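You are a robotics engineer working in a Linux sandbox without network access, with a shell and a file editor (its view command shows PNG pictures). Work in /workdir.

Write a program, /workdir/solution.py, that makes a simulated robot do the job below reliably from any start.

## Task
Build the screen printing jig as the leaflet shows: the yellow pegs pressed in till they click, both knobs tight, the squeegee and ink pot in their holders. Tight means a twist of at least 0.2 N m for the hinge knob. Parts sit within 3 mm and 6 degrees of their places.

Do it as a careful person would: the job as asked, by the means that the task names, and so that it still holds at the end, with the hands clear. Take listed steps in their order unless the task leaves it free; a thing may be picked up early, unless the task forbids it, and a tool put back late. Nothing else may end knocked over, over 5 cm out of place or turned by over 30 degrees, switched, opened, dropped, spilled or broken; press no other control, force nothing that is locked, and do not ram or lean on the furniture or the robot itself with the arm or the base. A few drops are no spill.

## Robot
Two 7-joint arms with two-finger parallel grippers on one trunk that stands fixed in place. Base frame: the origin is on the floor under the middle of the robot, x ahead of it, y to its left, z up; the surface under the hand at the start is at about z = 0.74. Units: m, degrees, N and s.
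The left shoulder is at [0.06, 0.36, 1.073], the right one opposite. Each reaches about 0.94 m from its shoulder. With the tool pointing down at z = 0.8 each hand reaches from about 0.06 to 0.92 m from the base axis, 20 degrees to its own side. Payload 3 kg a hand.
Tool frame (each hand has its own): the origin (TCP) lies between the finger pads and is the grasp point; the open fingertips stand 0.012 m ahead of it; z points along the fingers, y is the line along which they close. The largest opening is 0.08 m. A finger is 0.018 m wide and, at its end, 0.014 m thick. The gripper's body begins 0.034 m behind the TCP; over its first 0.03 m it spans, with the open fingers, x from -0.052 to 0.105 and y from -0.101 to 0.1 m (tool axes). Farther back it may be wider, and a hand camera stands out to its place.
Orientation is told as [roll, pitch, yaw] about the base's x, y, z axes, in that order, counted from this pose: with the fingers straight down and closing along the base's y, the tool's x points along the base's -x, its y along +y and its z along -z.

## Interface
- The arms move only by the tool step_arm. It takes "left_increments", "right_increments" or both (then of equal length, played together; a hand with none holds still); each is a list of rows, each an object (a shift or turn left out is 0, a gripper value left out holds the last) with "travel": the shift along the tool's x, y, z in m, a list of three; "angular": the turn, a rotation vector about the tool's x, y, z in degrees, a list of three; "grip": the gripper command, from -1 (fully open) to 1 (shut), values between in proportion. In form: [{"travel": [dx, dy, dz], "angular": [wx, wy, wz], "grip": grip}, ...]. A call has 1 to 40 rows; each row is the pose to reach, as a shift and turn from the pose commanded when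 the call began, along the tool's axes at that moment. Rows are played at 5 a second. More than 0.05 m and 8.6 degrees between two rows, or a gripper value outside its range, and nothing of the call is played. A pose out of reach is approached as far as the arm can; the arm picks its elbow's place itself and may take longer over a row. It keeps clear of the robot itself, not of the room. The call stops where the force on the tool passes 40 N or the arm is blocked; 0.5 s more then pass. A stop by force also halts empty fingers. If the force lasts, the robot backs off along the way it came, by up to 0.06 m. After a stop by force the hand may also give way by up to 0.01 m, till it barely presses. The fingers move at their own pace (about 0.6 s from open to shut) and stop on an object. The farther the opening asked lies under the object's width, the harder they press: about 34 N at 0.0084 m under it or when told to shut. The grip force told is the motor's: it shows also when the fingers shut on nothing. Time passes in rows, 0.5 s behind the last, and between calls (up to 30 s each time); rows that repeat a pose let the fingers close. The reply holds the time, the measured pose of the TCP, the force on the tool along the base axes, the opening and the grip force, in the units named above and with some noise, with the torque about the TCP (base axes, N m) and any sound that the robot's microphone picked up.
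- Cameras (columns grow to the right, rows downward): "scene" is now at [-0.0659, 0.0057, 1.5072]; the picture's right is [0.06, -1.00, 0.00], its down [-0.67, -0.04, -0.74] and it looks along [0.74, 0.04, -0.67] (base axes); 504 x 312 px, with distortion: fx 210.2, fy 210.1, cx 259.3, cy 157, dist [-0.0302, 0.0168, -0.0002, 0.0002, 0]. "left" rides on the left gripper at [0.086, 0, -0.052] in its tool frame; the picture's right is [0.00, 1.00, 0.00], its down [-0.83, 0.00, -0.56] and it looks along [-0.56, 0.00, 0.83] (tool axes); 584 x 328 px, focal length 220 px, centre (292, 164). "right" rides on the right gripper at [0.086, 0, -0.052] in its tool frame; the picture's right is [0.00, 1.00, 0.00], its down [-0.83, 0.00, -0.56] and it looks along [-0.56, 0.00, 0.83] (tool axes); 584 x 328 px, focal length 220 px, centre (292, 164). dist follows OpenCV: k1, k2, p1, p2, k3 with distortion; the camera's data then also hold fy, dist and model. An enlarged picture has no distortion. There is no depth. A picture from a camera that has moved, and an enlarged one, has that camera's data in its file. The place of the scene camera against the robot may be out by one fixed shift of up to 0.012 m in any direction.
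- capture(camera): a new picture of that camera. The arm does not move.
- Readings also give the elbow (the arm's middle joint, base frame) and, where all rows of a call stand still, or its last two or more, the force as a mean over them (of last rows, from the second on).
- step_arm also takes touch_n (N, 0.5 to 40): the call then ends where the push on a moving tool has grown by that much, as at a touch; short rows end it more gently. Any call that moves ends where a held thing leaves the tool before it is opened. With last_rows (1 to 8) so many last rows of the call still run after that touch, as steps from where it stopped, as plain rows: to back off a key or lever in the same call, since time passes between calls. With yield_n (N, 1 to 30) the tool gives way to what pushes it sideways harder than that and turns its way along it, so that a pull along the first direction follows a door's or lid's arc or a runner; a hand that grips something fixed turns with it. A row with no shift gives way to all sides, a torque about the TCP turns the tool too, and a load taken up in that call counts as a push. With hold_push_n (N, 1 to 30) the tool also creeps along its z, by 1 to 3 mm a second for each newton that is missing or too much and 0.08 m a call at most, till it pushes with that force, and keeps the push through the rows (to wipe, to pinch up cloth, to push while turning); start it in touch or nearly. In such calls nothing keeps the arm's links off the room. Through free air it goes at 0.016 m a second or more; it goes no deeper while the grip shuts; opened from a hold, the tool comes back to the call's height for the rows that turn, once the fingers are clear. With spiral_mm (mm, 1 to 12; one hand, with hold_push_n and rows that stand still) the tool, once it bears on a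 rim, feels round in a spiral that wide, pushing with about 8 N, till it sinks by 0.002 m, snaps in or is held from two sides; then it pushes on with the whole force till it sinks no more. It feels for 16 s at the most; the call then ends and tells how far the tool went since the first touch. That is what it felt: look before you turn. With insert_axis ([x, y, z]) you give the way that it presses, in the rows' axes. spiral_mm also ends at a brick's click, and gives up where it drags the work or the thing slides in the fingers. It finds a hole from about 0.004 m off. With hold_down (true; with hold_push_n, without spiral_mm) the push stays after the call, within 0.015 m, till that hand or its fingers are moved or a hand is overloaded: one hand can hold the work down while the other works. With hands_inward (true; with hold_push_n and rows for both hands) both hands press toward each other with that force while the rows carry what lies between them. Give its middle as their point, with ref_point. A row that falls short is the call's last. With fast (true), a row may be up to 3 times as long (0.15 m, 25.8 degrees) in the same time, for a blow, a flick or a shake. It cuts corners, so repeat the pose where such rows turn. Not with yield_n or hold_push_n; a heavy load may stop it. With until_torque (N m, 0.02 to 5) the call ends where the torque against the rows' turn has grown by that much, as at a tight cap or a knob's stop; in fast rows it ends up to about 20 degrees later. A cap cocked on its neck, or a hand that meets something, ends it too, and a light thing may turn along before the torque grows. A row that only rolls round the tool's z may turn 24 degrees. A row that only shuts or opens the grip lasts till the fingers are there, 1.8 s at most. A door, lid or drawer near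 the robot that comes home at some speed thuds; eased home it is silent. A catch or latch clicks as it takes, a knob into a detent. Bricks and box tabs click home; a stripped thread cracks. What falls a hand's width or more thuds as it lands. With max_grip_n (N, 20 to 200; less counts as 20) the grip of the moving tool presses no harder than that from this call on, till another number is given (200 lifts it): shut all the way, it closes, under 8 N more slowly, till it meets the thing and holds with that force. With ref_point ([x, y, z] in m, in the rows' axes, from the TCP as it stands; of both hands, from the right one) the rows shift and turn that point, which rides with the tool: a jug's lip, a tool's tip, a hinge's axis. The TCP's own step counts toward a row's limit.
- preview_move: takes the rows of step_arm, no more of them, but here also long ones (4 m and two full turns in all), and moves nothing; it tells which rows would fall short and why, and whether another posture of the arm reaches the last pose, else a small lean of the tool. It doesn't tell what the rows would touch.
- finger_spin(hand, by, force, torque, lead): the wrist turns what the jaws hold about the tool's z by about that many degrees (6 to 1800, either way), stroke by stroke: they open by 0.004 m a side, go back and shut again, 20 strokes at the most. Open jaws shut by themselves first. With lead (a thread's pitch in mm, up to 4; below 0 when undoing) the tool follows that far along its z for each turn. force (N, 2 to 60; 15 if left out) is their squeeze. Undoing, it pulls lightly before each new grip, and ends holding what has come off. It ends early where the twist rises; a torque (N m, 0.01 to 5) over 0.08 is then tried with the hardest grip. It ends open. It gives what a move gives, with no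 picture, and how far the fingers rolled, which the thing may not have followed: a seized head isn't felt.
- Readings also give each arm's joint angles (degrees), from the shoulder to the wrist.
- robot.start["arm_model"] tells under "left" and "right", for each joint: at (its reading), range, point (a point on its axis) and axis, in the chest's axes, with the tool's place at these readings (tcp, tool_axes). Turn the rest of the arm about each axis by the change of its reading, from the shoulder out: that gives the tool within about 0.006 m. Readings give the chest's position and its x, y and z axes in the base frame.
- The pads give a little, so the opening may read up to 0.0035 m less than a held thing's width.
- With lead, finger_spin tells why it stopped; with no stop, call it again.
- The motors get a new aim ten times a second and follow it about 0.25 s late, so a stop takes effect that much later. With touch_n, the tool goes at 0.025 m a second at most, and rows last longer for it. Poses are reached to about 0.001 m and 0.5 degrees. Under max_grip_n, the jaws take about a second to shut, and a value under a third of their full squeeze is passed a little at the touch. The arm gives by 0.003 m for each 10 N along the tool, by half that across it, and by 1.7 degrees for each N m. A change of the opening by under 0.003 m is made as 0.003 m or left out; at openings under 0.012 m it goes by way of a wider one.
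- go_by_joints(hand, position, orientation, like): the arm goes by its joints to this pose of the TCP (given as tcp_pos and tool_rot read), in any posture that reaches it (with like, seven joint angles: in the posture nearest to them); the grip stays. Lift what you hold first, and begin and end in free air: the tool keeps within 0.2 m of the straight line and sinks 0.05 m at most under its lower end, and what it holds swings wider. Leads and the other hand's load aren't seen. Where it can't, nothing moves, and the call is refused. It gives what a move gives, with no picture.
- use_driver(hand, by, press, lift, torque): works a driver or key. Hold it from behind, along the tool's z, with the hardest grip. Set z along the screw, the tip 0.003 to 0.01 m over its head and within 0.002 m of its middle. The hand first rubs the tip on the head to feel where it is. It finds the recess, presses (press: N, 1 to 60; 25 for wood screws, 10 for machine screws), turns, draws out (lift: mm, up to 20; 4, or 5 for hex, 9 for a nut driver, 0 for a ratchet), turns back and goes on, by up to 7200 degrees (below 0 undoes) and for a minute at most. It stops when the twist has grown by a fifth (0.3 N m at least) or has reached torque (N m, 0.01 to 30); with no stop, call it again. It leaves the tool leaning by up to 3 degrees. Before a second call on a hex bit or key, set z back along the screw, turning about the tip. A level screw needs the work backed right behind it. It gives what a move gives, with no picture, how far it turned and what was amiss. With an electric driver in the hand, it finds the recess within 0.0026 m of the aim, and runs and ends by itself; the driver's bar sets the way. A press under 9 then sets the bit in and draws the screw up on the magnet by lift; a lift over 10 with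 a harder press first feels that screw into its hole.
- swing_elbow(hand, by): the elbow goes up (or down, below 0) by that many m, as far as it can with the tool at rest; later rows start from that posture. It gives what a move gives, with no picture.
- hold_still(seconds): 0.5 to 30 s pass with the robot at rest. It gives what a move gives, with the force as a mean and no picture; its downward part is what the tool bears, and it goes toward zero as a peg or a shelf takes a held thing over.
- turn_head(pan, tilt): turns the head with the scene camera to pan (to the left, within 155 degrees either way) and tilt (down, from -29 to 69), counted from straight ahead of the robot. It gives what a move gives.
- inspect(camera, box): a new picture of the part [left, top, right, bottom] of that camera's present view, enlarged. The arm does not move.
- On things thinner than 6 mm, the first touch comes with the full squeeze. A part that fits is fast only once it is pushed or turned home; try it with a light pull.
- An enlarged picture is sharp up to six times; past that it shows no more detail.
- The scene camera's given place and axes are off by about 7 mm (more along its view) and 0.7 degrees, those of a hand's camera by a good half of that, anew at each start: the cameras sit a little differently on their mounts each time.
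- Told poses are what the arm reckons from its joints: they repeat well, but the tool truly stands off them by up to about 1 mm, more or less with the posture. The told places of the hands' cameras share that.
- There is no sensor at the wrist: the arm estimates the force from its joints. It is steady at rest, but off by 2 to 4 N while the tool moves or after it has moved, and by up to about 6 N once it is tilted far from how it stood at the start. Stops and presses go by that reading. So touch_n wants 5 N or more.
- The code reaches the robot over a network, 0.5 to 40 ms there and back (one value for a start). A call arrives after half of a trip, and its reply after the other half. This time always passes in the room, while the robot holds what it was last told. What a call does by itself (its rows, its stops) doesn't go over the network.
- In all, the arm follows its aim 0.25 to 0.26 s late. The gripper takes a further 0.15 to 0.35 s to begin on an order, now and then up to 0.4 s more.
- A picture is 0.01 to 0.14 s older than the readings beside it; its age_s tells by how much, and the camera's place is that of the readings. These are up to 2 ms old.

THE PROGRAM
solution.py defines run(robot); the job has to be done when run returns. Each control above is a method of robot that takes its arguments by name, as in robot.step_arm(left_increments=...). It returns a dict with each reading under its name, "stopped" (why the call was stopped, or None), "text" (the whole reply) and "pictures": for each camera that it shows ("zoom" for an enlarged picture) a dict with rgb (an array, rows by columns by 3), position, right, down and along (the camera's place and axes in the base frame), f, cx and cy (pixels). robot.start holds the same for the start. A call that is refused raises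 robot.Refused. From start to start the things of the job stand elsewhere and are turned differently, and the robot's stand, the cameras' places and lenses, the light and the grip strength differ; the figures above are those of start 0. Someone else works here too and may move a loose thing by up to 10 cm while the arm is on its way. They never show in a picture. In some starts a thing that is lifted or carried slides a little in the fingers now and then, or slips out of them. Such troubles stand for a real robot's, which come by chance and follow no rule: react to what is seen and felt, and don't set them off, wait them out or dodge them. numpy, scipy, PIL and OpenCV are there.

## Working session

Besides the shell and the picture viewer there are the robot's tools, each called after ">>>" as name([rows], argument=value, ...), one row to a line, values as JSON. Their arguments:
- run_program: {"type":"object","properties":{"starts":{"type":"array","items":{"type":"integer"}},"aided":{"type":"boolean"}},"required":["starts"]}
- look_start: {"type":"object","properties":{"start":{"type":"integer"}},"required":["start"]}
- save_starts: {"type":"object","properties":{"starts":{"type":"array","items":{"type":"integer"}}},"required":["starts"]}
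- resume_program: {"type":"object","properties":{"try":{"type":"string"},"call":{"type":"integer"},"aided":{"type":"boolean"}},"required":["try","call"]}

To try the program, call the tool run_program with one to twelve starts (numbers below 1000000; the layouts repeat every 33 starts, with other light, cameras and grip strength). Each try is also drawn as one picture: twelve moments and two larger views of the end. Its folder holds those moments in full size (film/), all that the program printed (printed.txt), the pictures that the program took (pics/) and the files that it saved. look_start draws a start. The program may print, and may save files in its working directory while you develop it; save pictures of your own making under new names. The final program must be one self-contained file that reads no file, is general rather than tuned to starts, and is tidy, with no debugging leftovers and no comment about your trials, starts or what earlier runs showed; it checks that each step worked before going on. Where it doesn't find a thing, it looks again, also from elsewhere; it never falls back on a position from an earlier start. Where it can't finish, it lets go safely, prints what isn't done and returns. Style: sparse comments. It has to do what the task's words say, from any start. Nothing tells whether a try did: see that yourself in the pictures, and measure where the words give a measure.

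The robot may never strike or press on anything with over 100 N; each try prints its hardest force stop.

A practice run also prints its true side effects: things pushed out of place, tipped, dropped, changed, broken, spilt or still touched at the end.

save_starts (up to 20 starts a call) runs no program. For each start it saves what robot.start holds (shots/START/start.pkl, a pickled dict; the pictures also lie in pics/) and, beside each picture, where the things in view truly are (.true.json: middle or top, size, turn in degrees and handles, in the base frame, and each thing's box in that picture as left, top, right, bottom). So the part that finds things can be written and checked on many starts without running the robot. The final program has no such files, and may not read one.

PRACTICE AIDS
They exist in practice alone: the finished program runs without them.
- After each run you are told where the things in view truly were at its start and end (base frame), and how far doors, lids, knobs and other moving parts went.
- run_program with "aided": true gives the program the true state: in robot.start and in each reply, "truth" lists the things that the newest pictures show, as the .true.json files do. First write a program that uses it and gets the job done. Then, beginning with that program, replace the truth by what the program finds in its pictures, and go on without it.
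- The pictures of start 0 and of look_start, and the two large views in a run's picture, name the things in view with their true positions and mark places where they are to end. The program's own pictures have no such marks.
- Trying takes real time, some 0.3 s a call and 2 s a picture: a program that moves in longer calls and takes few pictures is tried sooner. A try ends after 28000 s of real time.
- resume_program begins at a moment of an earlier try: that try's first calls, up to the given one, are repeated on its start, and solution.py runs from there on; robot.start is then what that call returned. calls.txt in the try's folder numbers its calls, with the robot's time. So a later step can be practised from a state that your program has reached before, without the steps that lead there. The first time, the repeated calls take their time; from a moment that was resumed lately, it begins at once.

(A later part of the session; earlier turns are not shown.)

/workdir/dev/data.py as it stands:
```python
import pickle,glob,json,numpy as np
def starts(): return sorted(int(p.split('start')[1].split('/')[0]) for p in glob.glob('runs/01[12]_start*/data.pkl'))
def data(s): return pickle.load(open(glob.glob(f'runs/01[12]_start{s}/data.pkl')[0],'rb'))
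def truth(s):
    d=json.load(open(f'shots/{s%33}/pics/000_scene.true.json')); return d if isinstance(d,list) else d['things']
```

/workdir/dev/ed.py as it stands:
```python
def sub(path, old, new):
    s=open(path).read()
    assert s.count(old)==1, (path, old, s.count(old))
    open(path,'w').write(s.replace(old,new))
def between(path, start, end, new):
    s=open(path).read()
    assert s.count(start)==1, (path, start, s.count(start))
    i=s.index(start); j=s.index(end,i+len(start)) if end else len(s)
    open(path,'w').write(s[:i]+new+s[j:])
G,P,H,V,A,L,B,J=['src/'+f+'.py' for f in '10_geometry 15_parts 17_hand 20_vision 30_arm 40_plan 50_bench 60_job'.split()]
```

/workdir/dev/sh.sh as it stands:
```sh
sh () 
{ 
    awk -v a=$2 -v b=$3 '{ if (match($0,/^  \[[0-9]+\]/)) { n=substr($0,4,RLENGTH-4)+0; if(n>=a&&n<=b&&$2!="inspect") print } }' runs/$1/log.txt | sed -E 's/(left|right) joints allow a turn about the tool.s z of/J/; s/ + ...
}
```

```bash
        self.follow_base([arm.look(self.base.corners)])
        if not arm.feel(tools()[k]):
            raise Setback("the fingers don't get round the knob")
        for _ in range(4):
            reply = self.link.call("finger_spin", hand=arm.side, by=1080, lead=1, torque=KNOB_TORQUE)
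            arm.aim = arm.pose
            if "torque asked" in reply["text"]:
                break
        arm.set_jaws(0.04)
        arm.rise(0.04)
        self.mounted[seat] = KNOB, seat.pose.raised(-KNOB_TRAVEL)
        if not self.sits(arm, Thing(KNOB, self.base.pose @ self.mounted[seat][1]), seat, KNOB_TRAVEL) or "torque asked" not in reply["text"]:
            raise Setback("the knob is not tight")
        self.tight.add(seat)

    def prepare(self):
        swings = iter((0, 30, -30, 15, -15, 45))
        self.persist(lambda: self.find_base(next(swings)))
        self.home = self.base.pose
        for arm in self.arms[::-1]:
            self.persist(self.stock_up, arm)
        self.persist(self.draw_base_near, 0.05)

    def step(self, kind):
        if kind is PLATEN and self.free_seats(kind) and self.knob_stretch(self.base.pose) > 0.697:
            self.persist(self.draw_base_near, 0.085)
        for _ in range(6 * len(STEPS[kind])):
            if self.free_seats(kind):
                self.persist(self.mount_one, kind)
            for seat in STEPS[KNOB]:
                if seat in self.mounted and seat not in self.tight:
                    self.persist(self.tighten, seat)
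        if self.free_seats(kind):
            raise Setback(f"the {kind.name} does not get into its seat")

    def build(self):
        if not self.trays:
            self.prepare()
        for kind in STEPS:
            self.step(kind)
        self.persist(self.put_base_back)
        for arm in self.arms:
            self.park(arm)


PEG_FORCE, SEATING_FORCE, KNOB_TORQUE = 28, 14, 0.35


def run(robot):
    Job(robot).build()
EOF
python3 - <<'EOF'
exec(open('/workdir/dev/ed.py').read())
import os; os.chdir('/workdir')
sub(G,'from functools import','from contextlib import suppress\nfrom functools import')
sub(B,"        self.mounted = {}  # seat: the part's kind and its pose on the base\n","        self.mounted = {}  # seat: the part's kind and its pose on the base\n        self.last_seen, self.clicked, self.pressed, self.tight = None, False, set(), set()\n")
sub(B,'Returns the part as it now lies, if it is still about, and the views.','Returns the part as it now lies, if it is still about.')
sub(B,'return (self.at_rest(views, found[0]) if found else None), views','return self.at_rest(views, found[0]) if found else None')
T='dev/trace.py'
sub(T,'''    if r[0]: _overlay('exam',r[1],[r[0]])
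    return _d(r[0])''','''    if r: _overlay('exam',_last[0][0],[r])
    return _d(r)''')
sub(T,'''    views,t=_last[0]; _overlay('hand',views,[t]); L=a[0].load
    return _d(t)+' in \'''','''    L=a[0].load
    if r: _overlay('hand',a[1],[r])
    return (_d(r) if r else 'hidden')+' in \'''')
sub(T,"('verify',_fit('verify'),1)","('sits',lambda s,a,r:f'{r} '+_fit('sits')(s,a,r),1)")
sub(T,"('rake',None,0)","('shove',None,0),('push',None,0),('put_aside',None,0)")
sub(T,"_wrap(Arm,'press',lambda s,a,r:_d(a)+' '+_short(' '.join(l for l in r.split('\\n') if not _re.match(r'(time_s|left_|right_|chest|head)',l)))[:200],1)",
 "_wrap(Arm,'press',lambda s,a,r:_d(a)+' '+_short(' '.join(l for l in s.link.state['text'].split('\\n') if not _re.match(r'(time_s|left_|right_|chest|head|\\w+ joints)',l)))[:200],1)\n_wrap(Arm,'unwind',None,0)")
sub(T,"    if isinstance(x,Plan):","    if isinstance(x,Plan):")
H_='dev/harness.py'
sub(H_,"'g%.0f'%r[side+'_finger_force'],","'g%.0f'%r[side+'_finger_force'],'q'+','.join('%.0f'%q for q in r[side+'_joint angles']),")
sub(H_,"opt={k:v for k,v in a.items() if not k.endswith('_increments')}","opt={k:v for k,v in a.items() if not k.endswith('_increments') and k not in('insert_axis','like','orientation','position','hand')}")
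sub(H_,"chest|head|left joints|right joints)","chest|head|left joints|right joints|\\w+ joints)")
EOF
cat > dev/t_all.py <<'EOF'
def run(robot):
    j=Job(robot); _J[0]=j; j.build()
EOF
dev/build.sh dev/t_all.py; sed -i 's/placings={a:Access(a,G,b@seat.pose@kind.likenesses,relief,GAPS_TO_LEAVE)/placings={a:Access(a,G,b@seat.pose@kind.likenesses,relief,GAPS_TO_LEAVE,seat.drop)/; s/p=plan_for(t,placings,relief)/p=plan_for(t,arms,relief,placings)/' dev/o_plan.py; ls dev/found*; /usr/bin/time -f '%M kB %es' python3 dev/o_plan.py 0 1 2 3 4 5 6 7 8 9 10 11 12 13
```

```text
2280 solution.py
dev/found0.pkl
dev/found1.pkl
dev/found10.pkl
dev/found11.pkl
dev/found12.pkl
dev/found13.pkl
dev/found2.pkl
dev/found3.pkl
dev/found4.pkl
dev/found5.pkl
dev/found6.pkl
dev/found7.pkl
dev/found8.pkl
dev/found9.pklbash: /usr/bin/time: No such file or directory
```

```bash
cd /workdir; (python3 dev/o_plan.py 0 1 2 3 4 5 6 > /tmp/a.txt 2>&1 &  python3 dev/o_plan.py 7 8 9 10 11 12 13 > /tmp/b.txt 2>&1; wait); cat /tmp/a.txt /tmp/b.txt | cut -c1-420
```

```text
0 pull 75: peg:RD6.5/w14t4(3s) peg:RD9.1/w24t4 peg:R0.3/w14t0 bump:R0.2/w16t0 plat:R0.3/w56t8 shim:R0.9/w22t1 shim:L1.1/w22t4 bloc:R0.1/w22t2 bloc:L0.1/w22t1 scre:L0.4/w14t0 keep:R1.0/w22t0 keep:L1.0/w22t0 knob:R0.1/w28t4 knob:L0.0/w28t2 ink :L0.0/w32t1 sque:RH2.8/w72t14
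1 pull 75: peg:RD8.4/w14t2(2s) peg:RH4.0/w7t1 peg:R0.3/w14t1 bump:R0.2/w16t0 plat:NONE shim:R0.9/w22t1 shim:LD7.2/w66t30 bloc:R0.2/w22t1 bloc:L0.2/w22t1 scre:L0.5/w14t8 keep:R1.1/w22t0 keep:L1.2/w22t9 knob:R0.1/w28t4 knob:L0.0/w28t1 ink :L0.0/w32t1 sque:RH4.0/w72t1(3s)
2 pull 50: peg:RH3.8/w7t1 peg:R0.3/w14t0 peg:R0.3/w14t0 bump:R0.1/w16t0 plat:R0.1/w56t0 shim:R0.9/w22t8 shim:L1.1/w22t5 bloc:R0.1/w22t0 bloc:L0.4/w22t2 scre:L0.5/w14t8 keep:R1.0/w22t1 keep:L1.8/w22t0 knob:R0.1/w28t1 knob:L0.1/w28t2 ink :L0.1/w32t1 sque:R1.2/w72t15
3 pull 85: peg:RH3.8/w7t1 peg:RD8.5/w24t2(2s) peg:RH4.3/w7t1 bump:R0.1/w16t0 plat:R0.2/w56t1 shim:R0.8/w22t1 shim:LD6.7/w66t31 bloc:R0.1/w22t1 bloc:L0.1/w22t1 scre:L0.5/w14t8 keep:R2.5/w22t0 keep:L1.7/w66t9 knob:R0.0/w28t1 knob:R0.0/w28t1 ink :L0.0/w32t1 sque:RH5.3/w72t15
4 pull 110: peg:RH4.4/w7t2 peg:RD7.5/w24t1(2s) peg:R0.2/w14t0 bump:R0.3/w16t1 plat:R5.4/w56t38 shim:R1.0/w22t5 shim:L4.6/w66t16 bloc:R0.1/w22t1 bloc:L0.7/w22t8 scre:L1.6/w14t0 keep:R1.0/w22t0 keep:L2.1/w22t7 knob:R0.1/w28t2 knob:R0.6/w28t16 ink :R0.0/w32t1 sque:RD7.6/w72t22
5 pull 75: peg:R0.8/w14t0 peg:RD7.5/w14t5(3s) peg:NONE bump:RD6.3/w16t1(3s) plat:R0.4/w56t8 shim:R0.9/w22t1 shim:L0.9/w22t1 bloc:R0.1/w22t0 bloc:L0.2/w22t0 scre:L0.5/w14t8 keep:R1.0/w22t2 keep:L1.6/w22t1 knob:R0.0/w28t2 knob:L0.4/w28t8 ink :L0.0/w32t1 sque:R3.6/w72t28
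6 pull 85: peg:RD7.6/w24t1 peg:R0.3/w14t0 peg:RH4.9/w7t2 bump:R0.3/w16t0 plat:R0.4/w56t8 shim:R3.1/w66t14 shim:L0.8/w22t0 bloc:R1.8/w66t21 bloc:L0.2/w22t1 scre:L1.3/w14t15 keep:R3.0/w66t11 keep:L1.2/w22t9 knob:L1.0/w28t16 knob:L0.0/w28t2 ink :R0.7/w32t15 sque:R1.0/w18t15
7 pull 110: peg:RD8.1/w14t2(3s) peg:RH4.1/w7t0 peg:RD6.5/w14t0 bump:R0.1/w16t0 plat:R2.7/w56t28 shim:R0.8/w22t1 shim:L1.7/w22t7 bloc:R0.1/w22t1 bloc:L0.6/w22t15 scre:L1.6/w14t0 keep:R1.5/w22t3 keep:R1.7/w22t11 knob:R0.1/w28t3 knob:R0.5/w28t7 ink :R0.0/w32t1 sque:R3.1/w72t31
8 pull 115: peg:R0.3/w14t1 peg:RD7.4/w14t8(2s) peg:RD9.6/w24t15 bump:R0.2/w16t0 plat:R0.9/w56t15 shim:R1.0/w22t1 shim:L1.2/w22t1 bloc:R1.1/w66t11 bloc:L0.4/w22t0 scre:L1.3/w14t15 keep:R1.5/w22t1 keep:L1.2/w22t8 knob:R0.0/w28t2 knob:L0.2/w28t7 ink :L0.0/w32t1 sque:R0.6/w18t15
9 pull 80: peg:RH3.9/w7t3 peg:RD6.5/w14t2 peg:RD8.4/w24t0 bump:R0.1/w16t0 plat:R0.2/w56t0 shim:R1.0/w22t2 shim:L1.8/w66t1 bloc:R0.1/w22t0 bloc:L0.1/w22t1 scre:L0.5/w14t8 keep:R1.2/w22t1 keep:L2.5/w66t3 knob:R0.1/w28t1 knob:R0.1/w28t2 ink :L0.0/w32t1 sque:R0.5/w18t8
10 pull 75: peg:RD9.3/w24t16(3s) peg:RD8.5/w14t1 peg:RD6.5/w14t3 bump:R0.4/w16t1 plat:R0.9/w56t15 shim:R0.8/w22t0 shim:L1.0/w22t0 bloc:R0.1/w22t1 bloc:L0.1/w22t1 scre:L0.5/w14t8 keep:R2.1/w66t5 keep:L1.1/w22t5 knob:R0.0/w28t3 knob:L0.0/w28t1 ink :L0.0/w32t1 sque:R0.5/w18t8
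11 pull 75: peg:RD7.6/w24t1(4s) peg:RD9.2/w24t8 peg:R0.3/w14t1 bump:R0.1/w16t0 plat:R1.2/w56t1 shim:R0.8/w22t1 shim:L0.9/w22t1 bloc:R0.1/w22t1 bloc:L0.1/w22t0 scre:L0.4/w14t0 keep:R2.1/w66t2 keep:L1.3/w22t10 knob:R0.0/w28t0 knob:L0.4/w28t8 ink :L0.0/w32t1 sque:RH5.2/w72t27
12 pull 75: peg:NONE(2s) peg:RH5.2/w7t1 peg:RH4.2/w7t4 bump:R0.3/w16t0 plat:RD5.5/w56t23 shim:R1.3/w22t13 shim:L0.9/w22t1 bloc:R0.1/w22t1 bloc:L0.1/w22t0 scre:L0.4/w14t0 keep:R1.4/w22t2 keep:L1.2/w22t2 knob:R0.1/w28t1 knob:L0.0/w28t1 ink :L0.0/w32t1 sque:R1.2/w72t13
13 pull 75: peg:RH4.2/w7t3(2s) peg:RD7.6/w14t0 peg:RH4.6/w7t1 bump:R0.1/w16t0 plat:R0.7/w56t7 shim:R0.9/w22t1 shim:L2.9/w66t16 bloc:R0.2/w22t1 bloc:L0.5/w22t2 scre:L0.5/w14t8 keep:R1.2/w22t1 keep:NONE knob:R0.1/w28t2 knob:L0.0/w28t1 ink :L0.0/w32t1 sque:RH3.6/w72t13
```

>>> run_program(starts=[0,1,2,4,6,7], aided=true)

```text
start 0: the program ran to its end; ended at 152 s after 77 calls; force stops 0; side effects: none; picture: runs/014_start0/film.png
truly, at the start (base frame, m): printing jig base middle [0.732, 0.05, 0.771], turned -90.0 degrees; screen bumper middle [0.697, -0.305, 0.761], turned 44.0 degrees; tag platen middle [0.837, -0.389, 0.755], turned -44.0 degrees; hinge shim middle [0.667, 0.469, 0.758], turned 94.0 degrees; hinge block middle [0.632, 0.407, 0.759], turned -89.0 degrees; keeper plate middle [0.633, 0.354, 0.759], turned -89.0 degrees; hinge shim middle [0.627, -0.356, 0.752], turned 115.0 degrees; hinge block middle [0.629, -0.251, 0.759], turned -94.0 degrees; keeper plate middle [0.633, -0.198, 0.759], turned -94.0 degrees; tag screen middle [0.873, 0.39, 0.756], turned -173.0 degrees; tag squeegee middle [0.858, -0.257, 0.757], turned 60.0 degrees; sealed ink pot middle [0.635, 0.235, 0.77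], turned -89.0 degrees; register peg middle [0.731, -0.144, 0.763], turned -94.0 degrees; register peg middle [0.691, -0.2, 0.755], turned -155.0 degrees; register peg middle [0.767, -0.225, 0.755], turned 49.0 degrees; hinge knob middle [0.634, 0.295, 0.757], turned -89.0 degrees
truly, at the end (base frame, m): printing jig base middle [0.732, 0.05, 0.771], turned -90.0 degrees; screen bumper middle [0.697, -0.305, 0.761], turned 44.0 degrees; tag platen middle [0.837, -0.389, 0.755], turned -44.0 degrees; hinge shim middle [0.667, 0.469, 0.758], turned 94.0 degrees; hinge block middle [0.632, 0.407, 0.759], turned -89.0 degrees; keeper plate middle [0.633, 0.354, 0.759], turned -89.0 degrees; hinge shim middle [0.627, -0.356, 0.752], turned 115.0 degrees; hinge block middle [0.629, -0.251, 0.759], turned -94.0 degrees; keeper plate middle [0.633, -0.198, 0.759], turned -94.0 degrees; tag screen middle [0.873, 0.39, 0.756], turned -173.0 degrees; tag squeegee middle [0.858, -0.257, 0.757], turned 60.0 degrees; sealed ink pot middle [0.635, 0.235, 0.77], turned -89.0 degrees; register peg middle [0.731, -0.144, 0.763], turned -94.0 degrees; register peg middle [0.691, -0.2, 0.755], turned -155.0 degrees; register peg middle [0.767, -0.225, 0.755], turned 49.0 degrees; hinge knob middle [0.634, 0.295, 0.757], turned -89.0 degrees
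Setback: the base's pin is out of reach.
Setback: the base's pin is out of reach.
Setback: the base's pin is out of reach.
Setback: the base's pin is out of reach.
Setback: the base's pin is out of reach.
Setback: the base's pin is out of reach.
, line 2085, in prepare
    self.persist(self.draw_base_near, 0.05)
    ~~~~~~~~~~~~^^^^^^^^^^^^^^^^^^^^^^^^^^^
  File "solution.py", line 1933, in persist
    return action(*arguments)
  File "solution.py", line 2229, in g
    _J[0]=self; _snap(self); EV('SNAP',name,_d(a),f'mem{_res.getrusage(0).ru_maxrss//1024}'); return f(self,*a,**k)
                                                                                                     ~^^^^^^^^^^^^^
  File "solution.py", line 2171, in g
    try: r=f(self,*a,**k)
           ~^^^^^^^^^^^^^
  File "solution.py", line 2022, in draw_base_near
    raise Setback("the base's pin is out of reach")
<run_path>.Setback: the base's pin is out of reach

start 1: the program ran to its end; ended at 163 s after 90 calls; force stops 0; side effects: none; picture: runs/014_start1/film.png
truly, at the start (base frame, m): printing jig base middle [0.732, -0.05, 0.771], turned -90.0 degrees; screen bumper middle [0.733, -0.422, 0.761], turned 57.0 degrees; tag platen middle [0.86, -0.403, 0.755], turned 10.0 degrees; hinge shim middle [0.727, 0.37, 0.752], turned 122.0 degrees; hinge block middle [0.65, 0.334, 0.759], turned -151.0 degrees; keeper plate middle [0.64, 0.214, 0.756], turned -131.0 degrees; hinge shim middle [0.627, -0.401, 0.76], turned -90.0 degrees; hinge block middle [0.638, -0.316, 0.759], turned -171.0 degrees; keeper plate middle [0.653, -0.479, 0.751], turned 98.0 degrees; tag screen middle [0.82, 0.237, 0.756], turned -89.0 degrees; tag squeegee middle [0.806, -0.203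, 0.759], turned -151.0 degrees; sealed ink pot middle [0.648, 0.124, 0.77], turned -89.0 degrees; register peg middle [0.722, -0.235, 0.763], turned -90.0 degrees; register peg middle [0.66, -0.256, 0.755], turned 90.0 degrees; register peg middle [0.759, -0.382, 0.755], turned -23.0 degrees; hinge knob middle [0.734, 0.107, 0.757], turned -175.0 degrees
truly, at the end (base frame, m): printing jig base middle [0.732, -0.05, 0.771], turned -90.0 degrees; tag platen middle [0.86, -0.403, 0.755], turned 10.0 degrees; hinge shim middle [0.727, 0.37, 0.752], turned 122.0 degrees; hinge block middle [0.65, 0.334, 0.759], turned -151.0 degrees; keeper plate middle [0.64, 0.214, 0.756], turned -131.0 degrees; hinge shim middle [0.627, -0.401, 0.76], turned -90.0 degrees; hinge block middle [0.638, -0.316, 0.759], turned -171.0 degrees; keeper plate middle [0.653, -0.479, 0.751], turned 98.0 degrees; tag screen middle [0.82, 0.237, 0.756], turned -89.0 degrees; tag squeegee middle [0.806, -0.204, 0.758], turned -152.0 degrees; sealed ink pot middle [0.648, 0.124, 0.77], turned -89.0 degrees; register peg middle [0.722, -0.235, 0.763], turned -90.0 degrees; hinge knob middle [0.734, 0.107, 0.757], turned -175.0 degrees; hinge knob middle [0.741, -0.487, 0.757], turned 41.0 degrees; small yellow t-shirt middle [0.697, 0.558, 0.775], its own corners (two of the hem, then the upper outer ends) [[0.619, 0.551, 0.745], [0.691, 0.561, 0.745], [0.748, 0.457, 0.745], [0.643, 0.633, 0.745]], the middle of its top edge [0.782, 0.533, 0.749], 21% lying open; printing jig leaflet middle [1.05, -0.092, 0.873], turned -91.0 degrees
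Setback: there is no room to set the squeegee down.
Setback: the base's pin is out of reach.
Setback: the base's pin is out of reach.
Setback: the base's pin is out of reach.
Setback: the base's pin is out of reach.
Setback: the base's pin is out of reach.
, line 2085, in prepare
    self.persist(self.draw_base_near, 0.05)
    ~~~~~~~~~~~~^^^^^^^^^^^^^^^^^^^^^^^^^^^
  File "solution.py", line 1933, in persist
    return action(*arguments)
  File "solution.py", line 2229, in g
    _J[0]=self; _snap(self); EV('SNAP',name,_d(a),f'mem{_res.getrusage(0).ru_maxrss//1024}'); return f(self,*a,**k)
                                                                                                     ~^^^^^^^^^^^^^
  File "solution.py", line 2171, in g
    try: r=f(self,*a,**k)
           ~^^^^^^^^^^^^^
  File "solution.py", line 2022, in draw_base_near
    raise Setback("the base's pin is out of reach")
<run_path>.Setback: the base's pin is out of reach

start 2: the program ran to its end; ended at 156 s after 76 calls; force stops 0; side effects: none; picture: runs/014_start2/film.png
truly, at the start (base frame, m): printing jig base middle [0.732, 0.0, 0.771], turned -90.0 degrees; screen bumper middle [0.732, -0.371, 0.761], turned 93.0 degrees; tag platen middle [0.795, -0.434, 0.755], turned 100.0 degrees; hinge shim middle [0.662, 0.422, 0.759], turned -86.0 degrees; hinge block middle [0.661, 0.163, 0.759], turned -174.0 degrees; keeper plate middle [0.637, 0.297, 0.751], turned 0.0 degrees; hinge shim middle [0.627, -0.351, 0.76], turned -90.0 degrees; hinge block middle [0.624, -0.425, 0.759], turned -158.0 degrees; keeper plate middle [0.627, -0.245, 0.759], turned -90.0 degrees; tag screen middle [0.801, 0.295, 0.756], turned -90.0 degrees; tag squeegee middle [0.797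, -0.173, 0.775], turned -170.0 degrees; sealed ink pot middle [0.742, 0.43, 0.77], turned 72.0 degrees; register peg middle [0.722, -0.185, 0.763], turned -90.0 degrees; register peg middle [0.667, -0.315, 0.755], turned -54.0 degrees; register peg middle [0.722, -0.285, 0.763], turned -90.0 degrees; hinge knob middle [0.703, 0.159, 0.757], turned 4.0 degrees
truly, at the end (base frame, m): printing jig base middle [0.732, 0.0, 0.771], turned -90.0 degrees; screen bumper middle [0.732, -0.371, 0.761], turned 93.0 degrees; tag platen middle [0.795, -0.434, 0.755], turned 100.0 degrees; hinge shim middle [0.662, 0.422, 0.759], turned -86.0 degrees; hinge block middle [0.661, 0.163, 0.759], turned -174.0 degrees; keeper plate middle [0.637, 0.297, 0.751], turned 0.0 degrees; hinge shim middle [0.627, -0.351, 0.76], turned -90.0 degrees; hinge block middle [0.624, -0.425, 0.759], turned -158.0 degrees; keeper plate middle [0.627, -0.245, 0.759], turned -90.0 degrees; tag screen middle [0.801, 0.295, 0.756], turned -90.0 degrees; tag squeegee middle [0.797, -0.173, 0.775], turned -170.0 degrees; sealed ink pot middle [0.742, 0.43, 0.77], turned 72.0 degrees; register peg middle [0.722, -0.185, 0.763], turned -90.0 degrees; register peg middle [0.667, -0.315, 0.755], turned -54.0 degrees; register peg middle [0.722, -0.285, 0.763], turned -90.0 degrees; hinge knob middle [0.703, 0.159, 0.757], turned 4.0 degrees
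Setback: the base's pin is out of reach.
Setback: the base's pin is out of reach.
Setback: the base's pin is out of reach.
Setback: the base's pin is out of reach.
Setback: the base's pin is out of reach.
Setback: the base's pin is out of reach.
, line 2085, in prepare
    self.persist(self.draw_base_near, 0.05)
    ~~~~~~~~~~~~^^^^^^^^^^^^^^^^^^^^^^^^^^^
  File "solution.py", line 1933, in persist
    return action(*arguments)
  File "solution.py", line 2229, in g
    _J[0]=self; _snap(self); EV('SNAP',name,_d(a),f'mem{_res.getrusage(0).ru_maxrss//1024}'); return f(self,*a,**k)
                                                                                                     ~^^^^^^^^^^^^^
  File "solution.py", line 2171, in g
    try: r=f(self,*a,**k)
           ~^^^^^^^^^^^^^
  File "solution.py", line 2022, in draw_base_near
    raise Setback("the base's pin is out of reach")
<run_path>.Setback: the base's pin is out of reach

start 4: the program ran to its end; ended at 134 s after 72 calls; force stops 0; side effects: none; picture: runs/014_start4/film.png
truly, at the start (base frame, m): printing jig base middle [0.782, -0.15, 0.771], turned -90.0 degrees; screen bumper middle [0.793, -0.435, 0.761], turned 71.0 degrees; tag platen middle [0.895, -0.58, 0.755], turned 124.0 degrees; hinge shim middle [0.821, 0.274, 0.752], turned 99.0 degrees; hinge block middle [0.728, 0.236, 0.759], turned 178.0 degrees; keeper plate middle [0.695, 0.175, 0.751], turned -91.0 degrees; hinge shim middle [0.689, -0.593, 0.751], turned 14.0 degrees; hinge block middle [0.677, -0.448, 0.759], turned -90.0 degrees; keeper plate middle [0.677, -0.395, 0.759], turned -90.0 degrees; tag screen middle [0.865, 0.14, 0.756], turned -88.0 degrees; tag squeegee middle [0.885, -0.47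, 0.757], turned 56.0 degrees; sealed ink pot middle [0.695, 0.026, 0.77], turned -88.0 degrees; register peg middle [0.772, -0.335, 0.763], turned -90.0 degrees; register peg middle [0.735, -0.388, 0.755], turned 54.0 degrees; register peg middle [0.813, -0.4, 0.755], turned 178.0 degrees; hinge knob middle [0.73, 0.092, 0.757], turned -21.0 degrees
truly, at the end (base frame, m): printing jig base middle [0.782, -0.15, 0.771], turned -90.0 degrees; hinge shim middle [0.821, 0.274, 0.752], turned 99.0 degrees; hinge block middle [0.728, 0.236, 0.759], turned 178.0 degrees; keeper plate middle [0.695, 0.175, 0.751], turned -91.0 degrees; hinge shim middle [0.689, -0.593, 0.751], turned 14.0 degrees; hinge block middle [0.677, -0.448, 0.759], turned -90.0 degrees; keeper plate middle [0.677, -0.395, 0.759], turned -90.0 degrees; tag screen middle [0.865, 0.14, 0.756], turned -88.0 degrees; tag squeegee middle [0.885, -0.47, 0.757], turned 56.0 degrees; sealed ink pot middle [0.695, 0.026, 0.77], turned -88.0 degrees; register peg middle [0.772, -0.335, 0.763], turned -90.0 degrees; register peg middle [0.813, -0.4, 0.755], turned 178.0 degrees; hinge knob middle [0.73, 0.092, 0.757], turned -21.0 degrees; hinge knob middle [0.816, -0.342, 0.757], turned 129.0 degrees; printing jig leaflet middle [1.098, -0.135, 0.873], turned -90.0 degrees; jig fittings board middle [0.792, -0.445, 0.755], turned -90.0 degrees
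Setback: the base's pin is out of reach.
Setback: the base's pin is out of reach.
Setback: the base's pin is out of reach.
Setback: the base's pin is out of reach.
Setback: the base's pin is out of reach.
Setback: the base's pin is out of reach.
, line 2085, in prepare
    self.persist(self.draw_base_near, 0.05)
    ~~~~~~~~~~~~^^^^^^^^^^^^^^^^^^^^^^^^^^^
  File "solution.py", line 1933, in persist
    return action(*arguments)
  File "solution.py", line 2229, in g
    _J[0]=self; _snap(self); EV('SNAP',name,_d(a),f'mem{_res.getrusage(0).ru_maxrss//1024}'); return f(self,*a,**k)
                                                                                                     ~^^^^^^^^^^^^^
  File "solution.py", line 2171, in g
    try: r=f(self,*a,**k)
           ~^^^^^^^^^^^^^
  File "solution.py", line 2022, in draw_base_near
    raise Setback("the base's pin is out of reach")
<run_path>.Setback: the base's pin is out of reach

start 6: the program ran to its end; ended at 141 s after 73 calls; force stops 0; side effects: none; picture: runs/014_start6/film.png
truly, at the start (base frame, m): printing jig base middle [0.771, -0.01, 0.771], turned -2.0 degrees; screen bumper middle [0.749, -0.318, 0.761], turned -4.0 degrees; tag platen middle [0.838, -0.429, 0.755], turned -154.0 degrees; hinge shim middle [0.677, 0.41, 0.76], turned -90.0 degrees; hinge block middle [0.803, 0.432, 0.759], turned 61.0 degrees; keeper plate middle [0.677, 0.304, 0.759], turned -90.0 degrees; hinge shim middle [0.701, -0.389, 0.752], turned -72.0 degrees; hinge block middle [0.677, -0.298, 0.759], turned -90.0 degrees; keeper plate middle [0.677, -0.245, 0.759], turned -90.0 degrees; tag screen middle [0.851, 0.295, 0.756], turned -90.0 degrees; tag squeegee middle [0.89, -0.324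, 0.775], turned -19.0 degrees; sealed ink pot middle [0.68, 0.16, 0.77], turned 52.0 degrees; register peg middle [0.808, -0.194, 0.755], turned -127.0 degrees; register peg middle [0.772, -0.235, 0.763], turned -90.0 degrees; register peg middle [0.814, -0.27, 0.755], turned 57.0 degrees; hinge knob middle [0.677, 0.245, 0.757], turned -90.0 degrees
truly, at the end (base frame, m): printing jig base middle [0.771, -0.01, 0.771], turned -2.0 degrees; tag platen middle [0.838, -0.429, 0.755], turned -154.0 degrees; hinge shim middle [0.677, 0.41, 0.76], turned -90.0 degrees; hinge block middle [0.803, 0.432, 0.759], turned 61.0 degrees; keeper plate middle [0.677, 0.304, 0.759], turned -90.0 degrees; hinge shim middle [0.701, -0.389, 0.752], turned -72.0 degrees; hinge block middle [0.677, -0.298, 0.759], turned -90.0 degrees; keeper plate middle [0.677, -0.245, 0.759], turned -90.0 degrees; tag screen middle [0.851, 0.295, 0.756], turned -90.0 degrees; tag squeegee middle [0.89, -0.324, 0.775], turned -19.0 degrees; sealed ink pot middle [0.68, 0.16, 0.77], turned 52.0 degrees; register peg middle [0.808, -0.194, 0.755], turned -127.0 degrees; register peg middle [0.772, -0.235, 0.763], turned -90.0 degrees; register peg middle [0.814, -0.27, 0.755], turned 57.0 degrees; hinge knob middle [0.677, 0.245, 0.757], turned -90.0 degrees; hinge knob middle [0.677, -0.185, 0.757], turned -90.0 degrees
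Setback: the base's pin is out of reach.
Setback: the base's pin is out of reach.
Setback: the base's pin is out of reach.
Setback: the base's pin is out of reach.
Setback: the base's pin is out of reach.
Setback: the base's pin is out of reach.
, line 2085, in prepare
    self.persist(self.draw_base_near, 0.05)
    ~~~~~~~~~~~~^^^^^^^^^^^^^^^^^^^^^^^^^^^
  File "solution.py", line 1933, in persist
    return action(*arguments)
  File "solution.py", line 2229, in g
    _J[0]=self; _snap(self); EV('SNAP',name,_d(a),f'mem{_res.getrusage(0).ru_maxrss//1024}'); return f(self,*a,**k)
                                                                                                     ~^^^^^^^^^^^^^
  File "solution.py", line 2171, in g
    try: r=f(self,*a,**k)
           ~^^^^^^^^^^^^^
  File "solution.py", line 2022, in draw_base_near
    raise Setback("the base's pin is out of reach")
<run_path>.Setback: the base's pin is out of reach

start 7: the program ran to its end; ended at 135 s after 72 calls; force stops 0; side effects: none; picture: runs/014_start7/film.png
truly, at the start (base frame, m): printing jig base middle [0.782, -0.15, 0.771], turned -90.0 degrees; screen bumper middle [0.804, -0.413, 0.761], turned -29.0 degrees; tag platen middle [0.853, -0.591, 0.755], turned 93.0 degrees; hinge shim middle [0.684, 0.262, 0.76], turned -90.0 degrees; hinge block middle [0.684, 0.209, 0.759], turned -90.0 degrees; keeper plate middle [0.684, 0.156, 0.759], turned -90.0 degrees; hinge shim middle [0.674, -0.506, 0.76], turned -88.0 degrees; hinge block middle [0.672, -0.453, 0.759], turned -88.0 degrees; keeper plate middle [0.738, -0.584, 0.751], turned 25.0 degrees; tag screen middle [0.853, 0.127, 0.756], turned -90.0 degrees; tag squeegee middle [0.918, -0.44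, 0.775], turned 111.0 degrees; sealed ink pot middle [0.681, 0.012, 0.77], turned 127.0 degrees; register peg middle [0.723, -0.338, 0.755], turned -42.0 degrees; register peg middle [0.774, -0.526, 0.755], turned 15.0 degrees; register peg middle [0.812, -0.522, 0.755], turned -27.0 degrees; hinge knob middle [0.705, 0.109, 0.757], turned -133.0 degrees
truly, at the end (base frame, m): printing jig base middle [0.782, -0.15, 0.771], turned -90.0 degrees; hinge shim middle [0.684, 0.262, 0.76], turned -90.0 degrees; hinge block middle [0.684, 0.209, 0.759], turned -90.0 degrees; keeper plate middle [0.684, 0.156, 0.759], turned -90.0 degrees; hinge shim middle [0.674, -0.506, 0.76], turned -88.0 degrees; hinge block middle [0.672, -0.453, 0.759], turned -88.0 degrees; keeper plate middle [0.738, -0.584, 0.751], turned 25.0 degrees; tag screen middle [0.853, 0.127, 0.756], turned -90.0 degrees; tag squeegee middle [0.918, -0.44, 0.775], turned 111.0 degrees; sealed ink pot middle [0.681, 0.012, 0.77], turned 127.0 degrees; register peg middle [0.723, -0.338, 0.755], turned -42.0 degrees; hinge knob middle [0.705, 0.109, 0.757], turned -133.0 degrees; hinge knob middle [0.801, -0.32, 0.757], turned -105.0 degrees; printing jig leaflet middle [1.1, -0.176, 0.873], turned -94.0 degrees; jig fittings board middle [0.787, -0.446, 0.755], turned -88.0 degrees; screen board middle [0.799, 0.147, 0.748], turned -90.0 degrees
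Setback: the base's pin is out of reach.
Setback: the base's pin is out of reach.
Setback: the base's pin is out of reach.
Setback: the base's pin is out of reach.
Setback: the base's pin is out of reach.
Setback: the base's pin is out of reach.
, line 2085, in prepare
    self.persist(self.draw_base_near, 0.05)
    ~~~~~~~~~~~~^^^^^^^^^^^^^^^^^^^^^^^^^^^
  File "solution.py", line 1933, in persist
    return action(*arguments)
  File "solution.py", line 2229, in g
    _J[0]=self; _snap(self); EV('SNAP',name,_d(a),f'mem{_res.getrusage(0).ru_maxrss//1024}'); return f(self,*a,**k)
                                                                                                     ~^^^^^^^^^^^^^
  File "solution.py", line 2171, in g
    try: r=f(self,*a,**k)
           ~^^^^^^^^^^^^^
  File "solution.py", line 2022, in draw_base_near
    raise Setback("the base's pin is out of reach")
<run_path>.Setback: the base's pin is out of reach
```

```bash
cd /workdir; grep -E "step_a" runs/014_start7/log.txt | sed -E 's/ +/ /g; s/F \[.*\] w/w/' | cut -c1-120 | head -32; grep -v -E '^      |SNAP' runs/014_start1/ev.txt | sed -n 8,20p | cut -c1-170
```

```text
 [1] t3(2.1) r step_a10 [ 459.7 -520.8 1020.2] [0. 0. 0.1] w80.0 g0 q-6,-17,-15,144,-6,52,-18 
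 [2] t6(2.2) l step_a12 [ 459.3 520. 1019.9] [0. 0. 0.] w80.0 g0 q-5,-17,-17,145,-6,52,-17 
 [4] t9(3.3) r step_a16 [ 724.8 -107.9 945. ] [ -0.1 -2.6 -52.1] w80.0 g0 q19,36,2,86,-4,58,76 
 [6] t12(2.3) r step_a11 [ 651.9 -169.8 920.2] [ -0.1 -22.6 17.9] w80.0 g0 q2,19,14,127,-16,12,12 
 [8] t15(2.4) r step_a12 [ 748.2 -143.9 948.4] [ 0.3 7.6 87.7] w80.0 g0 q0,43,26,77,-26,69,-56 
 [10] t19(2.8) r step_a14 [ 700.1 -141. 943. ] [ -0.1 23.8 -177. ] w80.0 g0 q-18,29,39,112,-50,29,-128 
 [12] t24(3.5) r step_a22 [ 487.4 -474.1 1010.7] [ 0.2 2.7 21.9] w80.0 g0 q-37,-13,22,142,4,53,-40 
 [13] t25(1.4) r step_a4 [ 459.4 -520.5 1020.3] [ 0. -0.1 -0.1] w80.0 g0 q-41,-17,18,145,7,52,-27 
 [14] t30(4.1) l step_a21 [ 678.1 -129.8 944.5] [ 0.3 -2.5 34. ] w80.0 g0 q35,56,8,51,-9,73,76 
 [16] t33(2.3) l step_a11 [665.8 -79.5 920.8] [ -0.2 -22.8 -35.9] w80.0 g0 q18,38,19,97,-23,26,14 
 [18] t36(2.3) l step_a12 [690.1 -91. 948.5] [ 0. 7.6 -105.9] w80.0 g0 q23,58,28,51,-31,80,-59 
 [20] t39(2.7) l step_a14 [ 703.1 -121.6 943.3] [ -0.1 23.6 159.1] w80.0 g0 q10,52,40,77,-52,45,-136 
 [22] t45(4.8) l step_a22 [ 505.4 401.4 1005.7] [ -0.1 4.5 -36.9] w80.0 g0 q-21,-11,16,140,0,54,-42 
 [23] t47(1.7) l step_a6 [ 459.9 519.9 1020. ] [-0.1 -0.3 -0.4] w80.0 g0 q-33,-17,11,145,4,52,-26 
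 [24] t51(3.0) r step_a17 [ 762.7 -150.2 796.4] [ 0. 0.2 59.9] w0.0 g19 q-3,58,27,77,-29,52,-29 
 [25] t53(1.7) r step_a7 {'touch_n': 7} [ 762.5 -150.2 772.9] [ 0. 0.2 59.8] w0.0 g20 q-2,60,26,76,-29,51,-29 
 [26] t57(3.3) r step_a20 {'touch_n': 7} [ 762.5 -150.3 768. ] [ 0. 0.2 59.8] w0.0 g19 q-2,60,25,75,-29,51,-29 stopped i
 [27] t58(1.6) r step_a5 [ 762.7 -149.8 807.8] [ 0. 0.2 59.8] w0.0 g19 q-3,56,26,77,-28,53,-30 
 [28] t62(3.4) r step_a16 [ 461.2 -522.1 1017.6] [0.3 0. 0.2] w0.0 g20 q-41,-17,19,144,7,52,-28 
 [29] t67(4.2) l step_a22 [ 778.7 206. 1064.4] [ 0. 13.7 -162.5] w80.0 g0 q-10,31,30,83,-26,60,-136 
 [30] t69(1.2) l step_a4 [ 822.1 165.1 1070.2] [ 0.2 15.5 175.5] w80.0 g0 q-7,41,33,69,-28,62,-158 
 [35] t73(3.0) l step_a17 [ 796.1 218.8 1065.7] [ 0.3 5.6 -69.2] w80.0 g0 q5,45,14,52,-15,87,-53 
 [40] t77(3.0) l step_a17 [ 775.2 117.4 1062.4] [ 0. 3.7 45.6] w80.0 g0 q15,45,5,52,-0,84,64 
 [45] t90(8.6) l step_a16 [ 459.8 520.3 1020.8] [ 0.2 0. -0.1] w80.0 g0 q-10,-17,-12,145,-5,52,-18 
 [46] t95(3.9) r step_a23 [ 822.8 -464.5 1070.6] [ -0.2 15.7 162.2] w80.0 g0 q-31,37,34,76,-27,59,-157 
 [51] t99(3.0) r step_a17 [ 784.5 -506.8 1065. ] [-0.1 5.6 47.2] w80.0 g0 q-18,42,13,58,-14,84,-53 
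 [56] t103(2.9) r step_a17 [ 796.6 -401.6 1063.4] [ 0.1 3.7 -67.8] w80.0 g0 q-6,39,3,62,2,80,64 
 [61] t130(18.4) r step_a21 [ 780.3 -158.4 959. ] [ 0.1 7.7 76.3] w80.0 g0 q4,49,22,64,-23,76,-50 
 [63] t131(0.8) r step_a2 [ 780.6 -157.7 959.2] [ 0. 7.7 76.1] w80.0 g0 q4,49,22,63,-23,76,-50 
 [65] t132(0.8) r step_a2 [ 780.6 -157.7 959.2] [ 0. 7.7 76.2] w80.0 g0 q4,49,22,63,-23,76,-50 
 [67] t133(0.8) r step_a2 [ 780.2 -157.1 960.1] [ 0.1 7.2 76.2] w80.0 g0 q4,48,22,64,-23,75,-50 
 [69] t134(0.7) r step_a2 [ 781.2 -157.4 959. ] [ 0. 7.7 76.2] w80.0 g0 q4,49,22,63,-23,76,-50 
64 t116 = stock_up 
64 t116 > draw_base_near  0.050
64 t116  > put_aside  squeegee[806.3 -202.8 758.3] y-151.1 t75.6 s0.85 e[0.3 0.2 -0.7]
68 t139   = examine squeegee[806.5 -202.8 758.1] y-151.2 t75.5 s0.93 e[0.5 0.2 -0.9] 
68 t139   > pick  squeegee[806.5 -202.8 758.1] y-151.2 t75.5 s0.93 e[0.5 0.2 -0.9] R set down c3.8 w72 tilt1 at[0 -7 28] z[0.0 1.0 -0.3]
73 t148    = grip w71.4 squeegee[806.1 -202.4 758.0] y29.1 t75.7 s0.90 e[0.1 0.6 -1.0] 
75 t151   > set_down  R
75 t151   ! set_down there is no room to set the squeegee down squeegee[806.1 -202.4 758.0] y29.1 t75.7 s0.90 e[0.1 0.6 -27.0]
75 t151 > recover  
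76 t152  > set_down  R
76 t152  ! set_down there is no room to set the squeegee down squeegee[806.1 -202.4 758.0] y29.1 t75.7 s0.90
80 t158  = follow_base base[731.9 -50.0 773.2] y-0.1 t0.1 s0.91 e[-0.1 -0.0 0.2] 
80 t158 > draw_base_near  0.050
```

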